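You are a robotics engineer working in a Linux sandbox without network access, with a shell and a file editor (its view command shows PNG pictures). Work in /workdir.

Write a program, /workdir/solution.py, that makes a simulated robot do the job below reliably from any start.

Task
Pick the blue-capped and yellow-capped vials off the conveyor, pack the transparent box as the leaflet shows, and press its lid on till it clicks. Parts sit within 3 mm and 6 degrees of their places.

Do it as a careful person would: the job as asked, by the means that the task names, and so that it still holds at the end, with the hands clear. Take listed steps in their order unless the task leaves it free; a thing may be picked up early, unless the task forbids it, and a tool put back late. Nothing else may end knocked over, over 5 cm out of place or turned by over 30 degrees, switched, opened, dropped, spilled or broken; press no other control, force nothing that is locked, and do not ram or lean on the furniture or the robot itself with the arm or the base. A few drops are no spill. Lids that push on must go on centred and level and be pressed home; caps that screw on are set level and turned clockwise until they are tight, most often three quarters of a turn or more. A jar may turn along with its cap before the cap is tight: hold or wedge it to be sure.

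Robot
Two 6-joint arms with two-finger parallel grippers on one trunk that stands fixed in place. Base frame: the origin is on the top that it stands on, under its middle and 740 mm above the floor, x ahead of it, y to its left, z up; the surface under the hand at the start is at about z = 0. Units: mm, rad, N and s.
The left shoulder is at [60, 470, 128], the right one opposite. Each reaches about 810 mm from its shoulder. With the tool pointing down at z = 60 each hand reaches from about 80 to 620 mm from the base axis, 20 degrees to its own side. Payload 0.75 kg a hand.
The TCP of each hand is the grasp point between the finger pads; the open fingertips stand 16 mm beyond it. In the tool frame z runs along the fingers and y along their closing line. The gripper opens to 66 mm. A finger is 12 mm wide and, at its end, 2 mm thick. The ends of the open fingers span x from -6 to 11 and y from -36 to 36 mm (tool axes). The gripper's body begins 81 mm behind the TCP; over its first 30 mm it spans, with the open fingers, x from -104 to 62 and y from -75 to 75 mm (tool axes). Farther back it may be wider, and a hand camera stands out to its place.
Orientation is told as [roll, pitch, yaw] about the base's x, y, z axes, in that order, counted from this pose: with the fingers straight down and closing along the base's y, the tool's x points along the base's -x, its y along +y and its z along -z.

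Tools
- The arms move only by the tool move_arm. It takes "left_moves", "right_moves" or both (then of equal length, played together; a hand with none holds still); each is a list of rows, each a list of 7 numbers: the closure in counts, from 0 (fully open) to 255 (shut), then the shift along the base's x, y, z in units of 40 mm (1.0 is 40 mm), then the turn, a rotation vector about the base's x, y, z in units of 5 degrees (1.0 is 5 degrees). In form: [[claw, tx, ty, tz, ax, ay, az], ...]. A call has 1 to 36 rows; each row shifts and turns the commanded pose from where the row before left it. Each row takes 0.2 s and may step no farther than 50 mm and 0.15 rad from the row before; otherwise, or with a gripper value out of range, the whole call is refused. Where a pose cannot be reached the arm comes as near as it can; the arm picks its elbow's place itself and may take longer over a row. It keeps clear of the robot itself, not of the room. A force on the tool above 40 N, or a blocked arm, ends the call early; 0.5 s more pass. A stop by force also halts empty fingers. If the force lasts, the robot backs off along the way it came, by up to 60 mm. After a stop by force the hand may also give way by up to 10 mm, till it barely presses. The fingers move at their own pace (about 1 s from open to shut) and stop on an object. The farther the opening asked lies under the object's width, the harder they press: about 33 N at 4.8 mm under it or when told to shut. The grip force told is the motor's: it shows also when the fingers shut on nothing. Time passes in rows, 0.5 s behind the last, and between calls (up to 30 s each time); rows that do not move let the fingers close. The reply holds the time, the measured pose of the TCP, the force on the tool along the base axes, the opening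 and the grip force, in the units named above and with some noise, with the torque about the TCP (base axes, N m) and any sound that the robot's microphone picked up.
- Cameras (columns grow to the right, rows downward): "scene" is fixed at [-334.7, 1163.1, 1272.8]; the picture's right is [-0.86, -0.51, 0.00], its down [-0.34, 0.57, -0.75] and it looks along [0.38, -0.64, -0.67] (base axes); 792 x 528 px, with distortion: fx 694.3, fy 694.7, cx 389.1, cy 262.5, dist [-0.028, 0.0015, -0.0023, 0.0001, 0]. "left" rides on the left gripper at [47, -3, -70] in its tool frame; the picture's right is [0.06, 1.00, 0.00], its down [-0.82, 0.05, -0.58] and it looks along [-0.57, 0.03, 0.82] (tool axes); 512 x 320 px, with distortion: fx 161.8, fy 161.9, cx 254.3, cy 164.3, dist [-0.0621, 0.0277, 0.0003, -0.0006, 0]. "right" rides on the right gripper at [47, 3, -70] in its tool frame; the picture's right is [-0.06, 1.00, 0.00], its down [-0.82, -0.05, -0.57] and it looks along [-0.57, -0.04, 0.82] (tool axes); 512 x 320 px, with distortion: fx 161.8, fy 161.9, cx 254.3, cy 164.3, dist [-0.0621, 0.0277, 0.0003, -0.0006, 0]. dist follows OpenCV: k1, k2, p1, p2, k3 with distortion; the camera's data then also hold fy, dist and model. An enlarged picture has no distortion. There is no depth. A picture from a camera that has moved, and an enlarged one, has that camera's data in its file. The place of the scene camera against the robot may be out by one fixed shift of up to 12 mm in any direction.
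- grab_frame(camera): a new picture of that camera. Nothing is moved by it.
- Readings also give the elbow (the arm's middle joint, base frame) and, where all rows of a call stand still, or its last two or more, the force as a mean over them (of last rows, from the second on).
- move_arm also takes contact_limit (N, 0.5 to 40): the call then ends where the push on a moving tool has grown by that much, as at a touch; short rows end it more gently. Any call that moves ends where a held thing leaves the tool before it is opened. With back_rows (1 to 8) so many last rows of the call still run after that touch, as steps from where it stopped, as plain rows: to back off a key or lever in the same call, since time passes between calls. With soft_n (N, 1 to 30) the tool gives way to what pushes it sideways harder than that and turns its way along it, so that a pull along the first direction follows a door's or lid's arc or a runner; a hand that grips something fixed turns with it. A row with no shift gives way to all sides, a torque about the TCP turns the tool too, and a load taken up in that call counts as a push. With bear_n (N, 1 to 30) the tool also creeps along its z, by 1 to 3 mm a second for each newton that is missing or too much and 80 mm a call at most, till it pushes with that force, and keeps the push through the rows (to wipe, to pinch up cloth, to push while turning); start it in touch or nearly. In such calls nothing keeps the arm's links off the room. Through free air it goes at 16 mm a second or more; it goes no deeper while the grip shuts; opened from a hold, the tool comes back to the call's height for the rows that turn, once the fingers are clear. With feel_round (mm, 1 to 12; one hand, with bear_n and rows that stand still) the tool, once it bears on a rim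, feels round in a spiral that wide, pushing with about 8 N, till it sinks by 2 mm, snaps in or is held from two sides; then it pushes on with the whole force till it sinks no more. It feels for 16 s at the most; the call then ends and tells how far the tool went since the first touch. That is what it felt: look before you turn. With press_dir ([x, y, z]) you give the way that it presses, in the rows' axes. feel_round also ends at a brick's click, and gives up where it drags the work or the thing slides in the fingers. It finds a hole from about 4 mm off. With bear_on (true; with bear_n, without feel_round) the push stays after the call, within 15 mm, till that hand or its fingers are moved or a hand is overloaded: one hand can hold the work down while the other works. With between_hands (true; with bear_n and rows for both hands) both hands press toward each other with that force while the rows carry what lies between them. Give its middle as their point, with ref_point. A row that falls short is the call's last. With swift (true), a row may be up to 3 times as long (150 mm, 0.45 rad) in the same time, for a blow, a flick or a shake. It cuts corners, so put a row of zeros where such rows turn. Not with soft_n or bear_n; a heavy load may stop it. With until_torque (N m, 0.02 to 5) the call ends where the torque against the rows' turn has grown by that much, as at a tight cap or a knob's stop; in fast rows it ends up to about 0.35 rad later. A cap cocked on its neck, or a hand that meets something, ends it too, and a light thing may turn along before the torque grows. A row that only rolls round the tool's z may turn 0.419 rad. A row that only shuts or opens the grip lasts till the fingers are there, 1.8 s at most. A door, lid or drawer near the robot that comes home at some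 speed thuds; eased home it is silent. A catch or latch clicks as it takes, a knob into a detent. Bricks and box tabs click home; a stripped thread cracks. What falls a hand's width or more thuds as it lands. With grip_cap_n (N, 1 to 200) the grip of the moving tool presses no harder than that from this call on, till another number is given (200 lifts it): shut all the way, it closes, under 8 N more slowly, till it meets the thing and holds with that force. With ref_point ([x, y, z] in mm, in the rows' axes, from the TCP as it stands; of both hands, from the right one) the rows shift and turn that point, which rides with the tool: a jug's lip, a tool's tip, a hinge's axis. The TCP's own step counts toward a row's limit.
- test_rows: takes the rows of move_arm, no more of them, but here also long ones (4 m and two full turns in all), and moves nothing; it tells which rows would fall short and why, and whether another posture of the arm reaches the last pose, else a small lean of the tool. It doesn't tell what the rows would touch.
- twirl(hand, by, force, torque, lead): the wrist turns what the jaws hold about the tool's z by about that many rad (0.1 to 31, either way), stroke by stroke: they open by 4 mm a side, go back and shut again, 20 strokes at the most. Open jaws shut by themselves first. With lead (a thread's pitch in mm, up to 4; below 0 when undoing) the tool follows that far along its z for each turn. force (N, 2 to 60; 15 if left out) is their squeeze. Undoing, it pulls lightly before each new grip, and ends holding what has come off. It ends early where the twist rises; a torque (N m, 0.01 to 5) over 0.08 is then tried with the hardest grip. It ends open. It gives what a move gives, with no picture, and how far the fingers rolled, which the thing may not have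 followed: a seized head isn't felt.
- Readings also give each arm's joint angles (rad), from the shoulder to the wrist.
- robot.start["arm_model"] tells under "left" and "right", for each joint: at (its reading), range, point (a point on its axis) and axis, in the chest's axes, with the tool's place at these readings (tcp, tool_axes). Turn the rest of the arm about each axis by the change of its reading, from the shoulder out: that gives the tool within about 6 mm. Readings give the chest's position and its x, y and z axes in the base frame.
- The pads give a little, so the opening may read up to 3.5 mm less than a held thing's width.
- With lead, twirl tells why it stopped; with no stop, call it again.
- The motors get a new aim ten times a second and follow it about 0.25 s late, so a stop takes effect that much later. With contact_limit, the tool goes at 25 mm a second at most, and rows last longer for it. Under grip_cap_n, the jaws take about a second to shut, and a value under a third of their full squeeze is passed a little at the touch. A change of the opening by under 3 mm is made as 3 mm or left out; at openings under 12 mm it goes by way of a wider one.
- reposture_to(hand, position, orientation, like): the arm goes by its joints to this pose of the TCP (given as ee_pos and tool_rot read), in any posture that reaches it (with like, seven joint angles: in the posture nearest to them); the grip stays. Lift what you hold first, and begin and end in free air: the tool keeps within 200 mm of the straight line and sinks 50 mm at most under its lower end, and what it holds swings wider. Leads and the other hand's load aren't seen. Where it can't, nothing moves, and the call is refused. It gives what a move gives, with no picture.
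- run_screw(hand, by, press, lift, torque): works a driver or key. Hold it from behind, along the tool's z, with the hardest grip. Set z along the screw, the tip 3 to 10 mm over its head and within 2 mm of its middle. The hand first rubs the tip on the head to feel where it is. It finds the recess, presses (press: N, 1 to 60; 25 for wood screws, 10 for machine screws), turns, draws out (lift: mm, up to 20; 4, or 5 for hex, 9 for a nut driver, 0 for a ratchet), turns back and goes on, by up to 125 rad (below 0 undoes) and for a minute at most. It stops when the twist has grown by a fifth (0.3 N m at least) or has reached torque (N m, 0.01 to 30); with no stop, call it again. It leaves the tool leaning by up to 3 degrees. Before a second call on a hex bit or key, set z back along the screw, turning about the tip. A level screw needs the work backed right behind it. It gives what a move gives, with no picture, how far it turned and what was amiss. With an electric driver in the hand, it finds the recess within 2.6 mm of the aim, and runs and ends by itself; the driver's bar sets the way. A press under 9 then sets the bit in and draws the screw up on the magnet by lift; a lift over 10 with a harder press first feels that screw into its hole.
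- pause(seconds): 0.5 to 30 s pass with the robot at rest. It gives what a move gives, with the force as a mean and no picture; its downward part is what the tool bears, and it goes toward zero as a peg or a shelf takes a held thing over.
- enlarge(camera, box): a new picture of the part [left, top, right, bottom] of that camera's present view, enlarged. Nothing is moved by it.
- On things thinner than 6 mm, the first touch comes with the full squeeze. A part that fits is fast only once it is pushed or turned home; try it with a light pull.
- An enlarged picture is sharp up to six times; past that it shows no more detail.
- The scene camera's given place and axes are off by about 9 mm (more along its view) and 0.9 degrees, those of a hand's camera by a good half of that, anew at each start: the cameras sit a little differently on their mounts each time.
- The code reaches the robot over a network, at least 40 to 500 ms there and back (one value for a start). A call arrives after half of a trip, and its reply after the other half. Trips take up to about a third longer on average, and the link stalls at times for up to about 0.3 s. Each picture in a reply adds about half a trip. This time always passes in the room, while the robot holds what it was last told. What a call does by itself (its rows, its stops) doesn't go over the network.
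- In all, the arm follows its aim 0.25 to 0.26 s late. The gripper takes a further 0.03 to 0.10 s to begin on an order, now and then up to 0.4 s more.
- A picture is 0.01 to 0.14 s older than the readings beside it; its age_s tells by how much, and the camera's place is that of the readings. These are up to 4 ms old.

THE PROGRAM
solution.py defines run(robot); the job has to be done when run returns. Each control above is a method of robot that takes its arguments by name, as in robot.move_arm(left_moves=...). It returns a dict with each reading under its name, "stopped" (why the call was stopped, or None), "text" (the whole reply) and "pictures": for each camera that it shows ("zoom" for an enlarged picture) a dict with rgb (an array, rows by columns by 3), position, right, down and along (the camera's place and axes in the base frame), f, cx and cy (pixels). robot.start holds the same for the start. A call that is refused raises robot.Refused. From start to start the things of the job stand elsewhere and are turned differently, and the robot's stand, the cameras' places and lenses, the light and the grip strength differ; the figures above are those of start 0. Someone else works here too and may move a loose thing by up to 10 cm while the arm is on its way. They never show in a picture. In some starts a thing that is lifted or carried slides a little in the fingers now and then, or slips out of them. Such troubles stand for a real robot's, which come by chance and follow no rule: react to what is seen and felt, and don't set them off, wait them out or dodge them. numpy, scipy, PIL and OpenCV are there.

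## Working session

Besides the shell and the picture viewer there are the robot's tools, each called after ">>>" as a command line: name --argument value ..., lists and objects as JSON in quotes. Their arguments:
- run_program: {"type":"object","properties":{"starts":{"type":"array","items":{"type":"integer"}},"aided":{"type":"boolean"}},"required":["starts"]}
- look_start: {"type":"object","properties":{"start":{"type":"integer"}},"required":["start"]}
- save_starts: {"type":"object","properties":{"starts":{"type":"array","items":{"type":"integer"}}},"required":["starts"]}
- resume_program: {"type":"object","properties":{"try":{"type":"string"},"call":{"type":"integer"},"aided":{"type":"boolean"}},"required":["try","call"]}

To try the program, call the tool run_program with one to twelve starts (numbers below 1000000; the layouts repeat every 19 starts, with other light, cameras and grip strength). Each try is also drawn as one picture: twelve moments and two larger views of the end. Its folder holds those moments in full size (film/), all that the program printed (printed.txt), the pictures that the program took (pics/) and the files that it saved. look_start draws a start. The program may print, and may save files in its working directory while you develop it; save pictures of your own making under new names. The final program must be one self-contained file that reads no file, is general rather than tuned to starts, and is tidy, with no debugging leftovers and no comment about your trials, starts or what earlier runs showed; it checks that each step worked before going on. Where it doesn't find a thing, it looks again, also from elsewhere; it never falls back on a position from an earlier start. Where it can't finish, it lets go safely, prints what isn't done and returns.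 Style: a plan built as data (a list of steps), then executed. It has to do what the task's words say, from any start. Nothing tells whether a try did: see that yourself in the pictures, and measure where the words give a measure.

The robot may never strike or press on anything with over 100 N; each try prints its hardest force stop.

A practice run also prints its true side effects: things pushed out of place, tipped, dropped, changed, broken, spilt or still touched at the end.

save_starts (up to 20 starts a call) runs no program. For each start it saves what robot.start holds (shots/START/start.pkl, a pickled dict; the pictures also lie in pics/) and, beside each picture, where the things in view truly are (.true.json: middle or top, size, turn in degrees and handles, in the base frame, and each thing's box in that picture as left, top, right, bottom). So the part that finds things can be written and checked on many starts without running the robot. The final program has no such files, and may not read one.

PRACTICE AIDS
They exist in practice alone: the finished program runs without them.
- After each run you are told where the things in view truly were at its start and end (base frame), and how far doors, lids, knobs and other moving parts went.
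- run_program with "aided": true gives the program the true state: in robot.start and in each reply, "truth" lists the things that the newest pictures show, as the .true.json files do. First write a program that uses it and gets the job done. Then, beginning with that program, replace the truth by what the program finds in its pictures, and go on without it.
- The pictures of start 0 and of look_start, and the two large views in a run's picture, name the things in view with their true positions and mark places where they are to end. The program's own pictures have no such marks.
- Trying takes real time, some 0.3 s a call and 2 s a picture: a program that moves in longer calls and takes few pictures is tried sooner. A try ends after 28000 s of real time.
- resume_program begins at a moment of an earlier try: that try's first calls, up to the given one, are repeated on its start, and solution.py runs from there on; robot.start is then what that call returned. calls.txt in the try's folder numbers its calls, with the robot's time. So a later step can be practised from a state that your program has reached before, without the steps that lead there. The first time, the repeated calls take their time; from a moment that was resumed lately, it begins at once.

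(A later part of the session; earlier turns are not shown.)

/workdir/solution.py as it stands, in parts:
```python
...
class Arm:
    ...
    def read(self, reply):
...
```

```bash
cd /workdir && cat src/50_bench.py
```

```text
# ---------------------------------------------------------------- the bench: what is where, and the calibration

Sighting = namedtuple('Sighting', 'arm angles levers mark seen weight')
SIGHT_NOISE = np.diag(np.repeat([0.15, 0.06 * DEG], 3) ** 2)
LONGEST_REACH = 592.0                                              # shoulder to wrist
SPARE = 14.0                                                       # of it, kept in hand when planning
CLEAR = 15.0                                                       # room that is kept on the way
LIFT = 80.0                                                        # about so far a part is lifted from its place
SHOULDER = 105.0                                                   # radius of a shoulder's housing
# The station's fixed parts, from the middle of the box.  The conveyor's frame, rails, brackets and motor
# (x, y, half sizes, top); the front of the leaflet's stand with its ledge (z and x), its half breadth; the back wall.
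CONVEYOR = 155.0
FIXTURES = [(CONVEYOR, 0, 35, 472, BELT), (CONVEYOR, 0, 28, 472, 64),
            *((CONVEYOR, y, 38, 9, 66) for y in (-420, -140, 140, 420)), (CONVEYOR + 100, 452, 65, 22, 55)]
STAND_FRONT = (30, 56, 66, 96, 396), (297, 272, 272, 302, 452)
STAND_BREADTH, WALL = 238.0, 445.0
NEAREST_STATION = flat(175, 0, 0)                                  # to keep clear of till the box has been seen
# The gripper's rail, camera, bracket and wrist: tool x, half sizes, the spacing of points, and their tool z.
BODY = [(0, 22.5, 75, 15, [-70]), (0, 30, 75, 30, [-96]), (51, 11, 11, 22, [-68, -90]),
        (-80, 25, 25, 25, [-94, -132]), (0, 33, 33, 33, [-140, -220])]


def hand_points(opening):
    """Points on the surface of the gripper, in the tool frame."""
    z = np.array([16, 10, 4, -2, -9, -17, -26, -36, -48, -62.0])
    low, high, thick = finger_span(z)
    fingers = [np.stack([x, side * (opening / 2 + y), z], -1)
               for x in (low, (low + high) / 2, high) for y in (0 * z, thick) for side in (-1, 1)]
    body = [patch(length, breadth, step) + [x, 0, z] for x, length, breadth, step, heights in BODY for z in heights]
    return np.vstack(fingers + body)


def clearance(points, blocks):
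    """The distance from each point to the nearest block, where that is small."""
    least = np.full(points.shape[:-1], 60.0)
    for pose, length, breadth, radius, top in blocks:
        close = points[..., 2] < top + 60
        near = points[close]
        beyond = np.abs((near[:, :2] - pose[:2, 3]) @ pose[:2, :2]) - (length, breadth)
        side = norm(np.maximum(beyond, 0)) + np.minimum(beyond.max(-1), 0) - radius
        over = near[:, 2] - top
        distance = np.where((side > 0) & (over > 0), np.hypot(side, over), np.maximum(side, over))
        least[close] = np.minimum(least[close], distance)
    return least


def strain(arm, poses, spare=0.0):
    """For each tool pose, how awkward it is for the arm; infinite where it is out of reach, or within spare of that."""
    wrist = carry(poses, WRIST[None])[..., 0, :] - arm.shoulder
    bearing = np.arctan2(wrist[..., 1], wrist[..., 0])
    stretch = np.minimum(norm(wrist), 600)
    slope = np.arctan2(wrist[..., 2], norm(wrist[..., :2])) - np.arccos(stretch / 606)
    forearm = spokes(bearing) * np.cos(slope)[..., None] + Z * np.sin(slope)[..., None]
    x, y, z = np.einsum('...i,...ij->j...', forearm, poses[..., :3, :3])
    bend = np.arccos(np.clip(z, -1, 1))
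    twisted = np.maximum(np.abs(np.arctan2(y, -x)), np.abs(wrap(tool_yaw(poses) - bearing)))
    slack = spare / 3 * DEG
    reached = ((stretch < LONGEST_REACH - spare) & (norm(wrist[..., :2]) > 120 + spare) & (twisted < 166 * DEG - slack)
               & (bend > 10 * DEG + slack) & (bend < 121 * DEG - slack) & (np.abs(bearing) < 125 * DEG))
    awkward = (twisted / (90 * DEG)) ** 2 + (np.maximum(stretch - LONGEST_REACH + 60, 0) / 25) ** 2
    return np.where(reached, awkward, np.inf)


def lifting_strain(arm, poses, spare=SPARE):
    return strain(arm, poses, spare) + strain(arm, shifted(poses, Z * LIFT), spare)


class Calibration:
    """Sightings of marks, which are things of known shape that lie level, and the arms' errors that explain them."""

    def __init__(self, arms):
        self.arms, self.sightings = arms, []

    def learn(self, view, mark, found):
        """Adds a fit of a mark; returns by how much, at worst, this arm's sightings then disagree."""
        found = fit(view, mark.kind.outline, mark.kind.turned_like(found.pose, mark.pose), (20, 6), [2])
        weight = np.linalg.cholesky(np.linalg.inv(found.covariance + SIGHT_NOISE)).T
        self.sightings.append(Sighting(view.arm, view.angles, view.arm.levers(view.angles), mark,
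                                       inv(view.pose) @ found.pose, weight))
        self.adjust()
        return max(norm(s.mark.place - (s.arm.tool_at(s.angles) @ s.arm.lens() @ s.seen)[:3, 3])
                   for s in self.sightings if s.mark is mark and s.arm is view.arm)

    def forget(self, arm):
        self.sightings = [sighting for sighting in self.sightings if sighting.arm is not arm]
        arm.errors, arm.calibrated = np.zeros(len(SPREAD)), False

    def adjust(self):
        marks = list(dict.fromkeys(sighting.mark for sighting in self.sightings))
        count, groups = len(SPREAD), []
        for index, arm in enumerate(self.arms):
            own = [(s.angles, s.levers, marks.index(s.mark), inv(s.seen), s.weight)
                   for s in self.sightings if s.arm is arm]
            if own:
                groups.append((arm, slice(index * count, (index + 1) * count), *map(np.array, zip(*own))))

        def places(unknowns):
            return np.array([flat(x, y, mark.pose[2, 3], yaw / 100)
                             for mark, (x, y, yaw) in zip(marks, unknowns[2 * count:].reshape(-1, 3))])

        def misses(unknowns):
            result, poses = [unknowns[:2 * count] / 2], places(unknowns)
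            for arm, part, angles, levers, which, unseen, weight in groups:
                errors = unknowns[part] * SPREAD
                miss = untwist(inv(arm.tool_at(angles, errors, levers) @ arm.lens(errors)) @ poses[which] @ unseen)
                result.append(np.einsum('nij,nj->ni', weight, miss).ravel() / 2)
            return np.concatenate(result)

        start = np.concatenate([arm.errors / SPREAD for arm in self.arms]
                               + [[*mark.place[:2], heading(mark.pose) * 100] for mark in marks])
        solution = least_squares(lambda change: misses(start + change), 0 * start, method='lm', max_nfev=8 * len(start))
        best = start + solution.x
        for arm, part, *_ in groups:
            arm.errors = best[part] * SPREAD
        for mark, pose in zip(marks, places(best)):
            mark.pose = pose


class Bench:
    """Both arms, all that has been seen, and the ways between it."""

    def __init__(self, robot):
        self.robot = robot
        self.arms = Arm(robot, 'left'), Arm(robot, 'right')
        self.calibration = Calibration(self.arms)
        self.things = []
        self.box = None
        self.parked = set()

    def nearest(self, point, arms=None):
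        return min(arms or self.arms, key=lambda arm: norm(arm.shoulder - point))

    def look(self, arm, at=None, zoom=1.0):
        """A picture from the arm's camera, enlarged round a point if one is given."""
        if at is None or zoom < 1.2:
            return View(self.robot.grab_frame(camera=arm.side)['pictures'][arm.side], arm)
        size = np.array(arm.wide.rgb.shape[1::-1])
        middle = arm.wide.pixels(carry(inv(arm.tool @ arm.lens()), at))
        corner = np.round(np.clip(middle - size / zoom / 2, 0, size - size / zoom))
        box = [int(value) for value in (*corner, *(corner + size / zoom))]
        return View(self.robot.enlarge(camera=arm.side, box=box)['pictures']['zoom'], arm)

    @property
    def station(self):
        """The frame of the box's fixture, with x towards the conveyor."""
        return flat(*self.box.place, wrap(heading(self.box.pose) + 90 * DEG, np.pi)) if self.box else NEAREST_STATION

    def obstacles(self, but=None):
        blocks = [Block(np.eye(4), 2000, 2000, 0, 0), Block(np.eye(4), 0, 0, 55, 900)]
        blocks += [Block(frame(arm.shoulder), 0, 0, SHOULDER, 200) for arm in self.arms]
        if self.box:
            blocks += [Block(self.station @ flat(x, y, 0), *size, 0, top) for x, y, *size, top in FIXTURES]
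        return blocks + [block for thing in self.things if thing is not but for block in thing.kind.blocks(thing.pose)]

    def skyline(self):
        """The obstacles, and whatever may stand unseen on the table or the conveyor."""
        vials = BELT + Vial.height
        if not self.box:
            return self.obstacles() + [Block(np.eye(4), 2000, 2000, 0, vials + 15)]
        return self.obstacles() + [Block(np.eye(4), 2000, 2000, 0, Vial.height),
                                   Block(self.station @ flat(CONVEYOR, 0, 0), 26, 472, 0, vials)]

    def free(self, points, blocks):
        """The distance from each point to anything, where that is small."""
        x, y, z = np.moveaxis(carry(inv(self.station), points), -1, 0)
        stand = np.interp(z, *STAND_FRONT) - x
        if self.box:
            stand = np.minimum(np.maximum(stand, np.abs(y) - STAND_BREADTH), WALL - x)
        return np.minimum(clearance(points, blocks), stand)

    def room(self, poses, points, blocks):
        """For each tool pose, the least distance from these points of the tool to anything."""
        return self.free(carry(poses, points), blocks).min(-1)

    @staticmethod
    def bulk(arm):
        """Points on the hand and on what it holds, in the tool frame."""
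        points = hand_points(max(arm.width, FULL_OPENING * (1 - arm.claw / 255)))
        return points if arm.load is None else np.vstack([points, carry(arm.load.pose, arm.load.kind.hull)])

    def lifted(self, arm, pose, least=0.0):
        """The lowest pose straight above this one from which the hand is free to go."""
        poses = np.array([shifted(pose, Z * lift) for lift in least + np.arange(0, 200, 6)])
        room = self.room(poses, self.bulk(arm), self.skyline())
        return poses[np.argmax(np.minimum(room, CLEAR + 4))]

    def rise(self, arm):
        clear = self.lifted(arm, arm.tool)
        if clear[2, 3] > arm.tool[2, 3] + 1:
            arm.pull_up(clear[2, 3] - arm.tool[2, 3] + 3)

    def go(self, arm, goal, descent=0.0):
        """Takes the tool up, across and down to a pose, with the other arm out of the way."""
        for other in self.arms:
            if other is not arm and other not in self.parked:
                self.park(other)
        self.parked.discard(arm)
        self.travel(arm, goal, descent)

    def travel(self, arm, goal, descent=0.0):
        self.rise(arm)
        start, end, points, blocks = arm.tool, self.lifted(arm, goal, descent), self.bulk(arm), self.skyline()
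        ways = [[shifted(start, Z * up), shifted(end, Z * down)] for up, down in ((0, 0), (30, 0), (0, 30), (50, 50))]
        for x, y in ((240, 200), (200, 330), (280, 120), (280, 330)):
            for z in (20, 70):
                spot = (x, arm.sign * y, max(start[2, 3], end[2, 3]) + z)
                for axes in (end[:3, :3], start[:3, :3], attitude(arm.bearing(spot), 10 * DEG)):
                    ways.append([start, frame(spot, axes), end])
        best, most, pace = None, 5.0, 36.0 if arm.load is None else 28.0
        for way in ways:
            stops = [start] + [pose for pose in way if norm(gap(start, pose)) > 1e-3]
            legs = [arm.route(first, second, 20.0) for first, second in zip(stops, stops[1:])]
            rooms = self.room(np.concatenate([[start], *legs]), points, blocks)
            if rooms.min() > most and arm.trail(stops[1:], pace) is not None:
                best, most = stops[1:], rooms.min()
                if most > min(CLEAR if arm.calibrated else 2 * CLEAR, rooms[0], rooms[-1]) - 3:
                    break
        if best is None:
            raise Trouble(f'the {arm.side} arm has no clear way')
        if best:
            arm.move(*best, pace=pace)
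        if end[2, 3] > goal[2, 3] + 0.5 or (best and best[-1][2, 3] > goal[2, 3] + 0.5):
            arm.move(goal, pace=10.0)

    def park(self, arm):
        spot = arm.shoulder * [1, 1, 0] + [210, -arm.sign * 20, 270]
        self.travel(arm, frame(spot, attitude(arm.bearing(spot))))
        self.parked.add(arm)

    def outlooks(self, arm, point, distances, yaws, leans, rolls=(0,)):
        """The safe tool poses that have a point in clear view, and their strain; angles in degrees."""
        attitudes = [attitude(yaw * DEG, lean * DEG, roll * DEG) for yaw in yaws for lean in leans for roll in rolls]
        sights = [arm.lens()[:3, 3] + distance * CLEAR_VIEW for distance in distances]
        poses = np.array([frame(point - axes @ sight, axes) for axes in attitudes for sight in sights])
        spare, room = (2 * SPARE, CLEAR + 10) if arm.calibrated else (3 * SPARE, 3 * CLEAR)
        poses = poses[np.isfinite(strain(arm, poses, spare))]
        poses = poses[self.room(poses, hand_points(FULL_OPENING), self.skyline()) > room]
        return poses, strain(arm, poses)

    def face(self, arm, point, distance, yaw=None):
        """Takes the camera above a point, as near this distance and yaw as it can get; False if it cannot."""
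        for farther in (1, 1.25, 1.6):
            poses, cost = self.outlooks(arm, point, [distance * farther], range(-180, 180, 15), range(-10, 61, 10))
            if len(poses):
                cost = cost + (np.arccos(-poses[:, 2, 2]) / (25 * DEG)) ** 2
                if yaw is not None:
                    cost = cost + (wrap(tool_yaw(poses) - yaw) / (20 * DEG)) ** 2
                arm.set_opening(FULL_OPENING)
                self.go(arm, poses[np.argmin(cost)])
                return True
        return False

    def survey(self, arm, point, distance, yaw=None, zoom=1.0):
        """A picture of a point that shows as much detail as one from this distance would."""
        if not self.face(arm, point, distance, yaw):
            raise Trouble(f'the {arm.side} arm cannot look there')
        return self.look(arm, point, zoom * norm(carry(arm.tool, arm.lens()[:3, 3]) - point) / distance)

    def calibrate(self, arm, mark, count=9):
        """Looks at the insert from postures that differ as much as they can."""
        self.calibration.forget(arm)
        middle = mark.place + Z * INSERT.slab
        poses, _ = self.outlooks(arm, middle, (220, 280, 380), range(-180, 180, 30), (-15, 0, 15, 30, 40), (-20, 0, 20))
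        if len(poses) < count:
            raise Trouble(f'the {arm.side} arm cannot look at the insert from enough sides')
        wrists = carry(poses, WRIST[None])[:, 0] - arm.shoulder
        twisted = wrap(tool_yaw(poses) - np.arctan2(wrists[:, 1], wrists[:, 0]))
        traits = np.c_[wrists / 120, poses[:, :2, 2] / 0.4, twisted / 0.8]
        chosen = [int(np.argmin(norm(traits - traits.mean(0))))]
        while len(chosen) < count:
            chosen.append(int(np.argmax(norm(traits[:, None] - traits[chosen]).min(1))))
        arm.set_opening(FULL_OPENING)
        seen = 0
        for index in [chosen[0]] + sorted(chosen[1:], key=lambda index: twisted[index]):
            self.go(arm, poses[index])
            view = self.look(arm, middle, norm(carry(arm.tool, arm.lens()[:3, 3]) - middle) / 220)
            for found in INSERT.locate(view, mark.place, 40, mark.place[2])[:1]:
                if self.calibration.learn(view, mark, found) > 4:
                    raise Trouble('the insert has moved during the calibration')
                seen += 1
        if seen < 6:
            raise Trouble('too few good views of the insert')
        arm.calibrated = True
```

```bash
cd /workdir && cat src/60_hands.py src/70_job.py src/90_plan.py
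```

```text
# ---------------------------------------------------------------- picking up and seating

LEANS = np.arange(0, 41, 5) * DEG
HOVER = 26.0                    # from this height the fingers are clear of a part, and a part of what is round it


def posts_of(things):
    return [Post(thing.pose, thing.kind.width / 2 + 0.7, thing.kind.height + (-0.3 if thing.kind is INSERT else 0.5))
            for thing in things if thing.kind not in (BOX, LID)]


class Hands:
    """Takes parts up and seats them, measuring as it goes."""

    def __init__(self, bench):
        self.bench = bench
        self.origin = None                      # where the load last stood
        self.tried = []                         # the tool's poses in the grasps made since the last success

    def cost(self, arm, poses, opening, but=None, spare=SPARE):
        """For each tool pose, how awkward and how cramped it is."""
        cost = lifting_strain(arm, poses, spare)
        reached = np.isfinite(cost)
        room = self.bench.room(poses[reached], hand_points(opening), self.bench.obstacles(but))
        cost[reached] += np.where(room > -1.5, (np.maximum(6 - room, 0) / 2) ** 2, np.inf)
        return cost

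    @staticmethod
    def hover(thing, poses, height):
        """The tool poses from which these are approached: straight above or, for a small thing on the
        table, which may stand against the conveyor or under the stand's ledge, back along the fingers."""
        if isinstance(thing.kind, Round) and thing.place[2] < BELT / 2:
            return poses @ frame(-Z * height * 1.15)
        return shifted(poses, Z * height)

    def choose_grasp(self, arm, thing, seat):
        """The cost of the best grasp that also serves at the seat, and that grasp in the thing's frame."""
        kind = thing.kind
        grasps = np.array([[[astride(yaw, lean, *grip) for yaw in kind.yaws] for lean in LEANS] for grip in kind.grips])
        poses, opening = thing.pose @ grasps, kind.width + kind.margin
        taking = np.max([self.cost(arm, self.hover(thing, poses, height), opening, thing) for height in (0, HOVER)], 0)
        for pose in self.tried:
            taking += 4 * np.exp(-norm((poses - pose)[..., :3, :] * [2, 2, 2, 0.03]).sum(-1) ** 2 / 4)
        seating = self.cost(arm, seat @ grasps, kind.width + 5, thing)
        steps = [round(turned / (2 * np.pi) * len(kind.yaws)) for turned in kind.turns]
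        seating = np.min([np.roll(seating, step, 2) for step in steps], 0)
        leaning, rank = ((LEANS[:, None] - kind.lean) / (15 * DEG)) ** 2, np.arange(len(grasps))[:, None, None]
        cost = taking + seating + leaning + 0.7 * rank
        return cost.min(), grasps[np.unravel_index(np.argmin(cost), cost.shape)]

    def choose_arm(self, thing, seat):
        """The arm, and its grasp, that take a thing to its seat with the most ease."""
        options = [(*self.choose_grasp(arm, thing, seat), arm) for arm in self.bench.arms if arm.calibrated]
        cost, grasp, arm = min(options, key=lambda option: option[0])
        if np.isinf(cost):
            raise Trouble(f'there is no way to grip the {thing.kind.name}')
        return arm, grasp

    def choose_turn(self, arm, seat, held):
        """The seat, turned so that the hand has the most ease with a thing that it holds like this."""
        seats = np.array([seat @ flat(0, 0, 0, turned) for turned in held.kind.turns])
        cost = self.cost(arm, seats @ inv(held.pose), held.kind.width + 5, spare=0.0)
        if np.isinf(cost.min()):
            raise Trouble(f'the {held.kind.name} cannot be seated as it is held')
        return seats[np.argmin(cost)]

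    def measure(self, arm, thing):
        """A close look at a thing; gives its pose, or None if it is not about where it should be."""
        kind = thing.kind
        view = self.bench.look(arm, carry(thing.pose, Z * kind.height * 0.7), kind.zoom)
        posts = posts_of(other for other in self.bench.things if other is not thing)
        found = fit(view, kind.outline, thing.pose, kind.doubt, reaches(view, thing.pose, 7), thing.pose, posts)
        if not kind.trusts(found):
            found = next(iter(kind.locate(view, thing.place, 12, thing.place[2], posts)), None)
        if found is None or norm(found.pose[:2, 3] - thing.place[:2]) > 15:
            return None
        return kind.turned_like(found.pose, thing.pose)

    def pick(self, arm, thing, grasp):
        bench, kind = self.bench, thing.kind
        above = kind.height - min(kind.grips)[0] + 6
        arm.set_opening(kind.width + kind.margin)
        bench.go(arm, self.hover(thing, thing.pose @ grasp, above + 10), 20)
        pose = self.measure(arm, thing)
        if pose is None:
            raise Trouble(f'the {kind.name} is no longer where it was')
        thing.pose = level(pose)
        goal = thing.pose @ grasp
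        self.tried.append(goal)
        arm.move(self.hover(thing, goal, above), goal, pace=8.0)
        if norm(gap(arm.tool, goal)[:3]) > 1.5:
            arm.nudge(goal, PINCH[:3, 3])
        if norm(gap(arm.tool, goal)[:3]) > 4:
            raise Trouble(f'the fingers do not get down round the {kind.name}')
        arm.grip(0)
        if not kind.width - 5 < arm.width < kind.width + 2:
            raise Trouble(f'the fingers have not closed on the {kind.name}')
        bench.things.remove(thing)
        held = inv(arm.tool) @ thing.pose
        across = carry(held, Z * (inv(thing.pose) @ arm.tool @ PINCH)[2, 3])[1]
        arm.load = Thing(kind, shifted(held, -Y * across))
        self.origin = thing.pose
        if isinstance(kind, Round):
            arm.move(self.hover(thing, arm.tool, HOVER), pace=8.0)
            self.origin = flat(*(arm.tool @ arm.load.pose)[:2, 3], thing.place[2])
        else:
            self.draw_out(arm)
        bench.rise(arm)
        self.check_load(arm)

    def draw_out(self, arm):
        """Slides a wide load, barely lifted, out from under the shoulder or the conveyor."""
        start, hull, blocks = self.origin, arm.load.kind.hull + Z * 20, self.bench.obstacles()
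        if clearance(carry(start, hull), blocks).min() > 12:
            return
        moves = np.array([(x, y, yaw * DEG) for x, y, _ in ring(0, 70, 10) for yaw in range(-40, 41, 10)])
        ways = np.array([[frame((x, y, 0)) @ start @ flat(0, 0, 0, yaw) for x, y, yaw in np.linspace(0 * move, move, 4)]
                         for move in moves])
        points = carry(ways, hull)
        rooms = np.array([clearance(points, [block]).min(-1) for block in blocks])
        cost = (norm(moves * [1, 1, 100]) + 15 * np.maximum(12 - rooms[..., -1].min(0), 0)
                + 30 * (np.minimum(rooms[..., 0], 6) - rooms.min(-1)).clip(0).sum(0))
        cost[np.isinf(strain(arm, ways[:, -1] @ inv(arm.load.pose), SPARE))] += 1000
        way = ways[np.argmin(cost)]
        arm.move(*(shifted(pose @ inv(arm.load.pose), Z * 2) for pose in way[[0, -1]]), pace=8.0, touching=True)
        self.origin = way[-1]

    def look_at_load(self, arm):
        kind = arm.load.kind
        return self.bench.look(arm, carry(arm.tool @ arm.load.pose, Z * kind.height * 0.3), kind.zoom)

    @staticmethod
    def measure_load(view, posts=()):
        """Finds how the load lies in the fingers, in which it may have slid, swung and spun; None if it cannot."""
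        arm, kind = view.arm, view.arm.load.kind
        if arm.width < kind.width - 8:
            raise Trouble(f'the {kind.name} has slipped out of the fingers')
        pinch = arm.tool @ PINCH
        best = fit(view, kind.outline, arm.tool @ arm.load.pose, (0.6, 0.6, 0.6, 0.4, 1, 1), [3, 2, 2], pinch, posts)
        if best.share > 0.8 and best.count >= kind.least / 3:
            return best
        spins = range(-16, 17, 8) if kind is INSERT else [0]
        slips = [(slide, swing, spin) for slide in (0, 7) for swing in range(-48, 49, 6) for spin in spins]
        for slide, swing, spin in sorted(slips, key=lambda slip: norm(np.array(slip))):
            slipped = pinch @ twist([0, 0, slide, 0, swing * DEG, 0]) @ inv(PINCH)
            guess = slipped @ arm.load.pose @ flat(0, 0, 0, spin * DEG)
            found = fit(view, kind.outline, guess, (3, 1.5, 3, 1.5, 4, 4), reaches(view, guess, 4), pinch, posts)
            best = found if found.count * found.share > 1.15 * best.count * best.share else best
            if kind.trusts(best) and best.share > 0.88:
                break
        return best if kind.trusts(best) else None

    def check_load(self, arm):
        """Measures the load in free air, if need be against other backgrounds; gives the picture."""
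        for _ in range(3):
            view = self.look_at_load(arm)
            found = self.measure_load(view)
            if found:
                arm.load.pose = inv(arm.tool) @ found.pose
                return view
            arm.pull_up(20)
        raise Trouble(f'the {arm.load.kind.name} cannot be made out in the fingers')

    def inspect(self, arm, holder):
        """Measures the load and, where the picture shows it, the insert that is to hold it; gives the holder's pose."""
        view = self.check_load(arm)
        if holder.kind is INSERT:
            load = Thing(arm.load.kind, arm.tool @ arm.load.pose)
            posts = posts_of([load, *self.bench.things])
            guess, pivot = shove(view, INSERT.openings, holder.pose, 7, posts), flat(*load.place[:2], BOX.floor)
            found = fit(view, INSERT.openings, guess, (1.5, 1.5, 1, 0.3, 0.3, 0.7), [3, 2, 2], pivot, posts)
            if found.share > 0.5 and found.count > 15:
                return found.pose
        return holder.pose

    def sinks(self, arm, holder, seat, height):
        """Whether the load stands upright at no more than this height over its seat."""
        if (arm.tool @ arm.load.pose)[2, 3] > seat[2, 3] + height:
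            return False
        found = self.measure_load(self.look_at_load(arm), posts_of([holder]))
        if not found or found.pose[2, 3] > seat[2, 3] + height or tilt(found.pose) > arm.load.kind.cant:
            return False
        arm.load.pose = inv(arm.tool) @ found.pose
        return True

    def seat(self, arm, holder, spot):
        """Lowers the load to a pose given in the holder's frame; gives that pose as last seen."""
        load, kind, holder = arm.load, arm.load.kind, Thing(holder.kind, holder.pose)

        def lower(height, touching=False):
            arm.nudge(shifted(holder.pose @ spot, Z * height) @ inv(load.pose), load.place, touching=touching)

        def offset():
            return gap(holder.pose @ spot, arm.tool @ load.pose)

        for _ in range(6):
            spot = inv(holder.pose) @ self.choose_turn(arm, holder.pose @ spot, load)
            self.bench.go(arm, shifted(holder.pose @ spot, Z * (kind.sink + 24)) @ inv(load.pose), 20)
            holder.pose = self.inspect(arm, holder)
            if norm(offset()[3:5]) > 5 * DEG:
                continue
            lower(kind.sink + 11)
            holder.pose = self.inspect(arm, holder)
            for height in (6, 4.5, 3):
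                lower(kind.sink + height)
                if norm(offset()[:2]) < 0.7:
                    break
            lower(max(kind.sink - 9, 1), True)
            if not self.sinks(arm, holder, holder.pose @ spot, kind.sink - kind.bite):
                continue
            for _ in range(6):
                if offset()[2] > 2.5 or norm(offset()[:2]) > kind.play:
                    lower(0.5, True)
            if self.sinks(arm, holder, holder.pose @ spot, kind.drop):
                return holder.pose @ spot
        raise Trouble(f'the {kind.name} does not go in')

    @staticmethod
    def press_home(arm):
        """Bears straight down, ever harder, till something clicks, and eases off; tells whether it did."""
        def bear(force):
            arm.send(np.zeros((15, 6)), bear_n=force, press_dir=[0, 0, -1])

        clicked = False
        for force in (12, 19, 24, 29):
            if not clicked:
                bear(force)
                clicked = 'snap' in arm.heard or 'click' in arm.heard
        bear(2)
        arm.lead = np.zeros(6)
        return clicked

    def release(self, arm):
        arm.grip(arm.load.kind.width + 5)
        arm.load = None
        self.bench.rise(arm)

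    def put_back(self, arm):
        """Stands the load where it came from or, failing that, on whatever lies below it."""
        try:
            place = self.choose_turn(arm, self.origin, arm.load)
            self.bench.go(arm, shifted(place @ inv(arm.load.pose), Z * 30), 20)
            found = self.measure_load(self.look_at_load(arm))
            if found and tilt(found.pose) < 15 * DEG:
                arm.load.pose = inv(arm.tool) @ found.pose
            for _ in range(2):
                arm.nudge(place @ inv(arm.load.pose), arm.load.place, touching=True)
        except Trouble:
            arm.send([np.r_[-Z * 5, 0, 0, 0]] * int((arm.tool @ arm.load.pose)[2, 3] / 5 + 1), contact_limit=15)
        self.release(arm)


# ---------------------------------------------------------------- the steps of the job

BOSS = len(INSERT.holes)                        # the desiccant's place is numbered after the holes
SPOTS = [*(frame(hole + Z * (INSERT.slab - Vial.sink)) for hole in INSERT.holes),
         frame(Z * (INSERT.height - DESICCANT.sink))]

# A search covers the whole table; it begins on the side where the station lays that part out.
FIRST_LOOK = {INSERT: (200, 300), BOX: (235, 0), DESICCANT: (200, -100), LID: (200, -300)}


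class Job:
    """The steps, each of which checks its result and raises Trouble if it has not worked."""

    def __init__(self, robot):
        self.bench = Bench(robot)
        self.hands = Hands(self.bench)
        self.insert = None
        self.packed = {}                        # by the number of its place
        self.search_from = dict(FIRST_LOOK)

    def known(self, kind):
        return [thing for thing in self.bench.things if thing.kind is kind and thing not in self.packed.values()]

    def note(self, kind, pose, floor):
        """Keeps a thing that has been seen, in place of what was believed to stand there."""
        thing = Thing(kind, flat(*pose[:2, 3], floor, heading(pose)))
        for other in self.known(kind):
            if kind not in VIALS or norm(other.place - thing.place) < 18:
                self.bench.things.remove(other)
        self.bench.things.append(thing)
        self.search_from[kind] = thing.place[:2]
        return thing

    def find(self, kind, distance=300.0):
        """A thing that stands on the table; if it is not known, it is sought outward from where it was last seen."""
        bench = self.bench
        for thing in self.known(kind):
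            return thing
        unseen = patch(300, 600, 40) + [300, 0, kind.height / 2]
        unseen = unseen[bench.free(unseen, bench.obstacles()) > 0]
        unseen = unseen[np.argsort(norm(unseen[:, :2] - self.search_from.get(kind, (300, 0))))]
        while len(unseen):
            place, unseen = unseen[0], unseen[1:]
            arm = bench.nearest(place, [arm for arm in bench.arms if arm.calibrated])
            if not bench.face(arm, place, distance):
                continue
            view = bench.look(arm)
            for found in kind.locate(view, place, 200):
                if bench.free(carry(found.pose, Z * 12), [] if kind is INSERT else bench.obstacles()) > 0:
                    return self.note(kind, found.pose, 0.0)
            sight = unseen + np.array([0.1, 0.2, 0.3])[:, None, None] * (view.pose[:3, 3] - unseen)
            seen = view.shows(carry(inv(view.pose), unseen[:, None] + kind.hull)).mean(1) > 0.8
            unseen = unseen[~(seen & (norm(unseen - place) < 190) & (bench.free(sight, bench.obstacles()) > 0).all(0))]
        raise Trouble(f'the {kind.name} is nowhere to be seen')

    def find_insert(self):
        for arm in self.bench.arms[::-1]:
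            self.bench.park(arm)
        insert = self.find(INSERT, 330.0)
        self.bench.calibrate(self.bench.nearest(insert.place), insert)

    def find_box(self):
        bench = self.bench
        arm, box = next(arm for arm in bench.arms if arm.calibrated), self.find(BOX, 400.0)
        middle = box.place + Z * BOX.height / 2
        for yaw in (0, -60, 60):
            view = bench.survey(arm, middle, 270, arm.bearing(middle) + yaw * DEG)
            for found in BOX.locate(view, box.place, 15)[:1]:
                bench.calibration.learn(view, box, found)
                break
            else:
                raise Trouble('the box is not where it seemed to be')
        bench.box = box

    def transfer(self, thing, holder, spot):
        """Picks a thing up and lowers it to its spot in the holder; gives the arm, still holding it, and the seat."""
        bench = self.bench
        arm, grasp = self.hands.choose_arm(thing, holder.pose @ spot)
        if holder.kind is BOX:          # the load will hide the box, so it is measured first from that very posture
            seat = self.hands.choose_turn(arm, holder.pose @ spot, Thing(thing.kind, inv(grasp)))
            arm.set_opening(FULL_OPENING)
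            bench.go(arm, shifted(seat @ grasp, Z * (thing.kind.sink + 12)), 20)
            found = fit(bench.look(arm), BOX.mouth, holder.pose, (3, 3, 1.5, 0.3, 0.3, 1), [6, 3, 2, 2], holder.pose)
            if found.share > 0.6:
                holder = Thing(BOX, found.pose)
        self.hands.pick(arm, thing, grasp)
        return arm, self.hands.seat(arm, holder, spot)

    def pack_insert(self):
        bench = self.bench
        arm, seat = self.transfer(self.find(INSERT), bench.box, frame(Z * BOX.floor))
        self.hands.release(arm)
        insert = self.note(INSERT, seat, BOX.floor)
        for yaw in (-45, 45):
            view = bench.survey(arm, insert.place + Z * INSERT.slab, 230, arm.bearing(insert.place) + yaw * DEG)
            found = next(iter(INSERT.locate(view, insert.place, 20, BOX.floor)), None)
            if found is None or norm(found.pose[:3, 3] - seat[:3, 3]) > 6 or tilt(found.pose) > 2.5 * DEG:
                raise Trouble('the insert does not lie on the floor of the box')
            bench.calibration.learn(view, insert, found)
        self.insert = insert

    def calibrate_other_arm(self):
        for arm in self.bench.arms:
            if not arm.calibrated:
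                self.bench.calibrate(arm, self.insert)

    def survey_conveyor(self):
        bench = self.bench
        for y in (380, 130, -130, -380):
            place = carry(bench.station, (CONVEYOR, y, BELT + Vial.height))
            arm = bench.nearest(place)
            view = bench.survey(arm, place, 240, -arm.sign * 10 * DEG)
            for kind in VIALS:
                for found in kind.locate(view, place, 180, BELT):
                    if abs(carry(inv(bench.station), found.pose[:3, 3])[0] - CONVEYOR) < 20:
                        self.note(kind, found.pose, BELT)

    def pair(self, vials, holes):
        """The vial and the hole to do next: the hardest pair of the matching that is easiest in all."""
        grasps = np.array([[astride(yaw, lean, *Vial.grips[0]) for yaw in ROUND] for lean in LEANS])
        costs = []
        for arm in self.bench.arms:
            taking = np.array([lifting_strain(arm, vial.pose @ grasps).min(1) for vial in vials])
            seating = np.array([lifting_strain(arm, self.insert.pose @ SPOTS[hole] @ grasps).min(1) for hole in holes])
            costs.append((taking[:, None] + seating + ((LEANS - Vial.lean) / (15 * DEG)) ** 2).min(2))
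        costs = np.minimum(np.min(costs, 0), 100) ** 2
        vial, hole = max(zip(*linear_sum_assignment(costs)), key=lambda pair: costs[pair])
        return vials[vial], holes[hole]

    def confirm(self, arm, thing):
        """Checks that a thing which has been let go stands in its seat, if need be from other sides."""
        for yaw in (None, -50, 0, 50):
            if yaw is not None:
                self.bench.face(arm, thing.place + Z * thing.kind.height, 160, arm.bearing(thing.place) + yaw * DEG)
            pose = self.hands.measure(arm, thing)
            if pose is not None and np.abs(pose[:3, 3] - thing.place).max() < 5:
                return
        raise Trouble(f'the {thing.kind.name} does not stand in its place')

    def pack(self, thing, number):
        arm, seat = self.transfer(thing, self.insert, SPOTS[number])
        self.hands.release(arm)
        self.confirm(arm, Thing(thing.kind, seat))
        self.packed[number] = Thing(thing.kind, self.insert.pose @ SPOTS[number])
        self.bench.things.append(self.packed[number])

    def pack_vial(self, kind, holes):
        holes = [hole for hole in holes if hole not in self.packed]
        if len(self.known(kind)) < len(holes):
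            self.survey_conveyor()
        self.pack(*self.pair(self.known(kind) or [self.find(kind)], holes))

    def pack_desiccant(self):
        self.pack(self.find(DESICCANT), BOSS)

    def close_lid(self):
        bench = self.bench
        for arm in bench.arms:
            arm.heard = ''
        arm, seat = self.transfer(self.find(LID), bench.box, frame(Z * (BOX.height - LID.sink)))
        if not self.hands.press_home(arm):
            raise Trouble('the lid does not click')
        bench.things.append(Thing(LID, seat))
        self.hands.release(arm)

    def stand_clear(self):
        for arm in self.bench.arms:
            arm.set_opening(FULL_OPENING)
            if arm not in self.bench.parked:
                self.bench.park(arm)

    def recover(self):
        """Empties the hands, raises them, and forgets where the things that are still to be packed were."""
        bench = self.bench
        for arm in bench.arms:
            if arm.load and arm.width < arm.load.kind.width - 8:
                self.search_from[arm.load.kind] = arm.tool[:2, 3]
                arm.load = None
            if arm.load:
                self.hands.put_back(arm)
            elif arm not in bench.parked:
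                arm.grip(max(arm.width + 6, 30))
                bench.rise(arm)
        bench.things = [thing for thing in (bench.box, self.insert, *self.packed.values(), *self.known(RED)) if thing]


# ---------------------------------------------------------------- the plan

Step = namedtuple('Step', 'title action arguments', defaults=[()])
MIDDLE_ROW, OUTER_ROWS = range(4), range(4, 12)
PLAN = [
    Step('find the insert and calibrate the arm beside it', Job.find_insert),
    Step('find the box', Job.find_box),
    Step('put the insert into the box', Job.pack_insert),
    Step('calibrate the other arm', Job.calibrate_other_arm),
    *(Step(f'put yellow-capped vial {number + 1} into the middle row', Job.pack_vial, (YELLOW, MIDDLE_ROW))
      for number in range(len(MIDDLE_ROW))),
    *(Step(f'put blue-capped vial {number + 1} into an outer row', Job.pack_vial, (BLUE, OUTER_ROWS))
      for number in range(len(OUTER_ROWS))),
    Step('put the desiccant into the middle of the insert', Job.pack_desiccant),
    Step('press the lid on till it clicks', Job.close_lid),
    Step('take the hands clear', Job.stand_clear),
]
TRIES = 4


def attempt(job, step, troubled=False):
    """Does a step, starting afresh after any trouble; tells whether it is done."""
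    job.hands.tried.clear()
    for _ in range(TRIES):
        try:
            if troubled:
                job.recover()
            step.action(job, *step.arguments)
            return True
        except (Trouble, job.bench.robot.Refused) as trouble:
            print(f'{step.title}: {trouble}')
            troubled = True
    return False


def run(robot):
    job = Job(robot)
    for index, step in enumerate(PLAN):
        if not attempt(job, step):
            attempt(job, PLAN[-1], troubled=True)
            print('Not done:', '; '.join(step.title for step in PLAN[index:-1] or [step]))
            return
```

```bash
cd /workdir && cp solution.py old/solution_dev_032.py && cat src/*.py > solution.py && python -c "import ast;ast.parse(open('solution.py').read());import solution;print(len(solution.PLAN))" && grep -n -i -E "open\(|pickle|truth|imwrite|savez|hook|debug" solution.py; python -m pyflakes solution.py 2>&1 | head; md5sum solution.py
```

```text
19
python3.13: No module named pyflakes
abae639102d3a335b985b94baa64ca0b  solution.py
```

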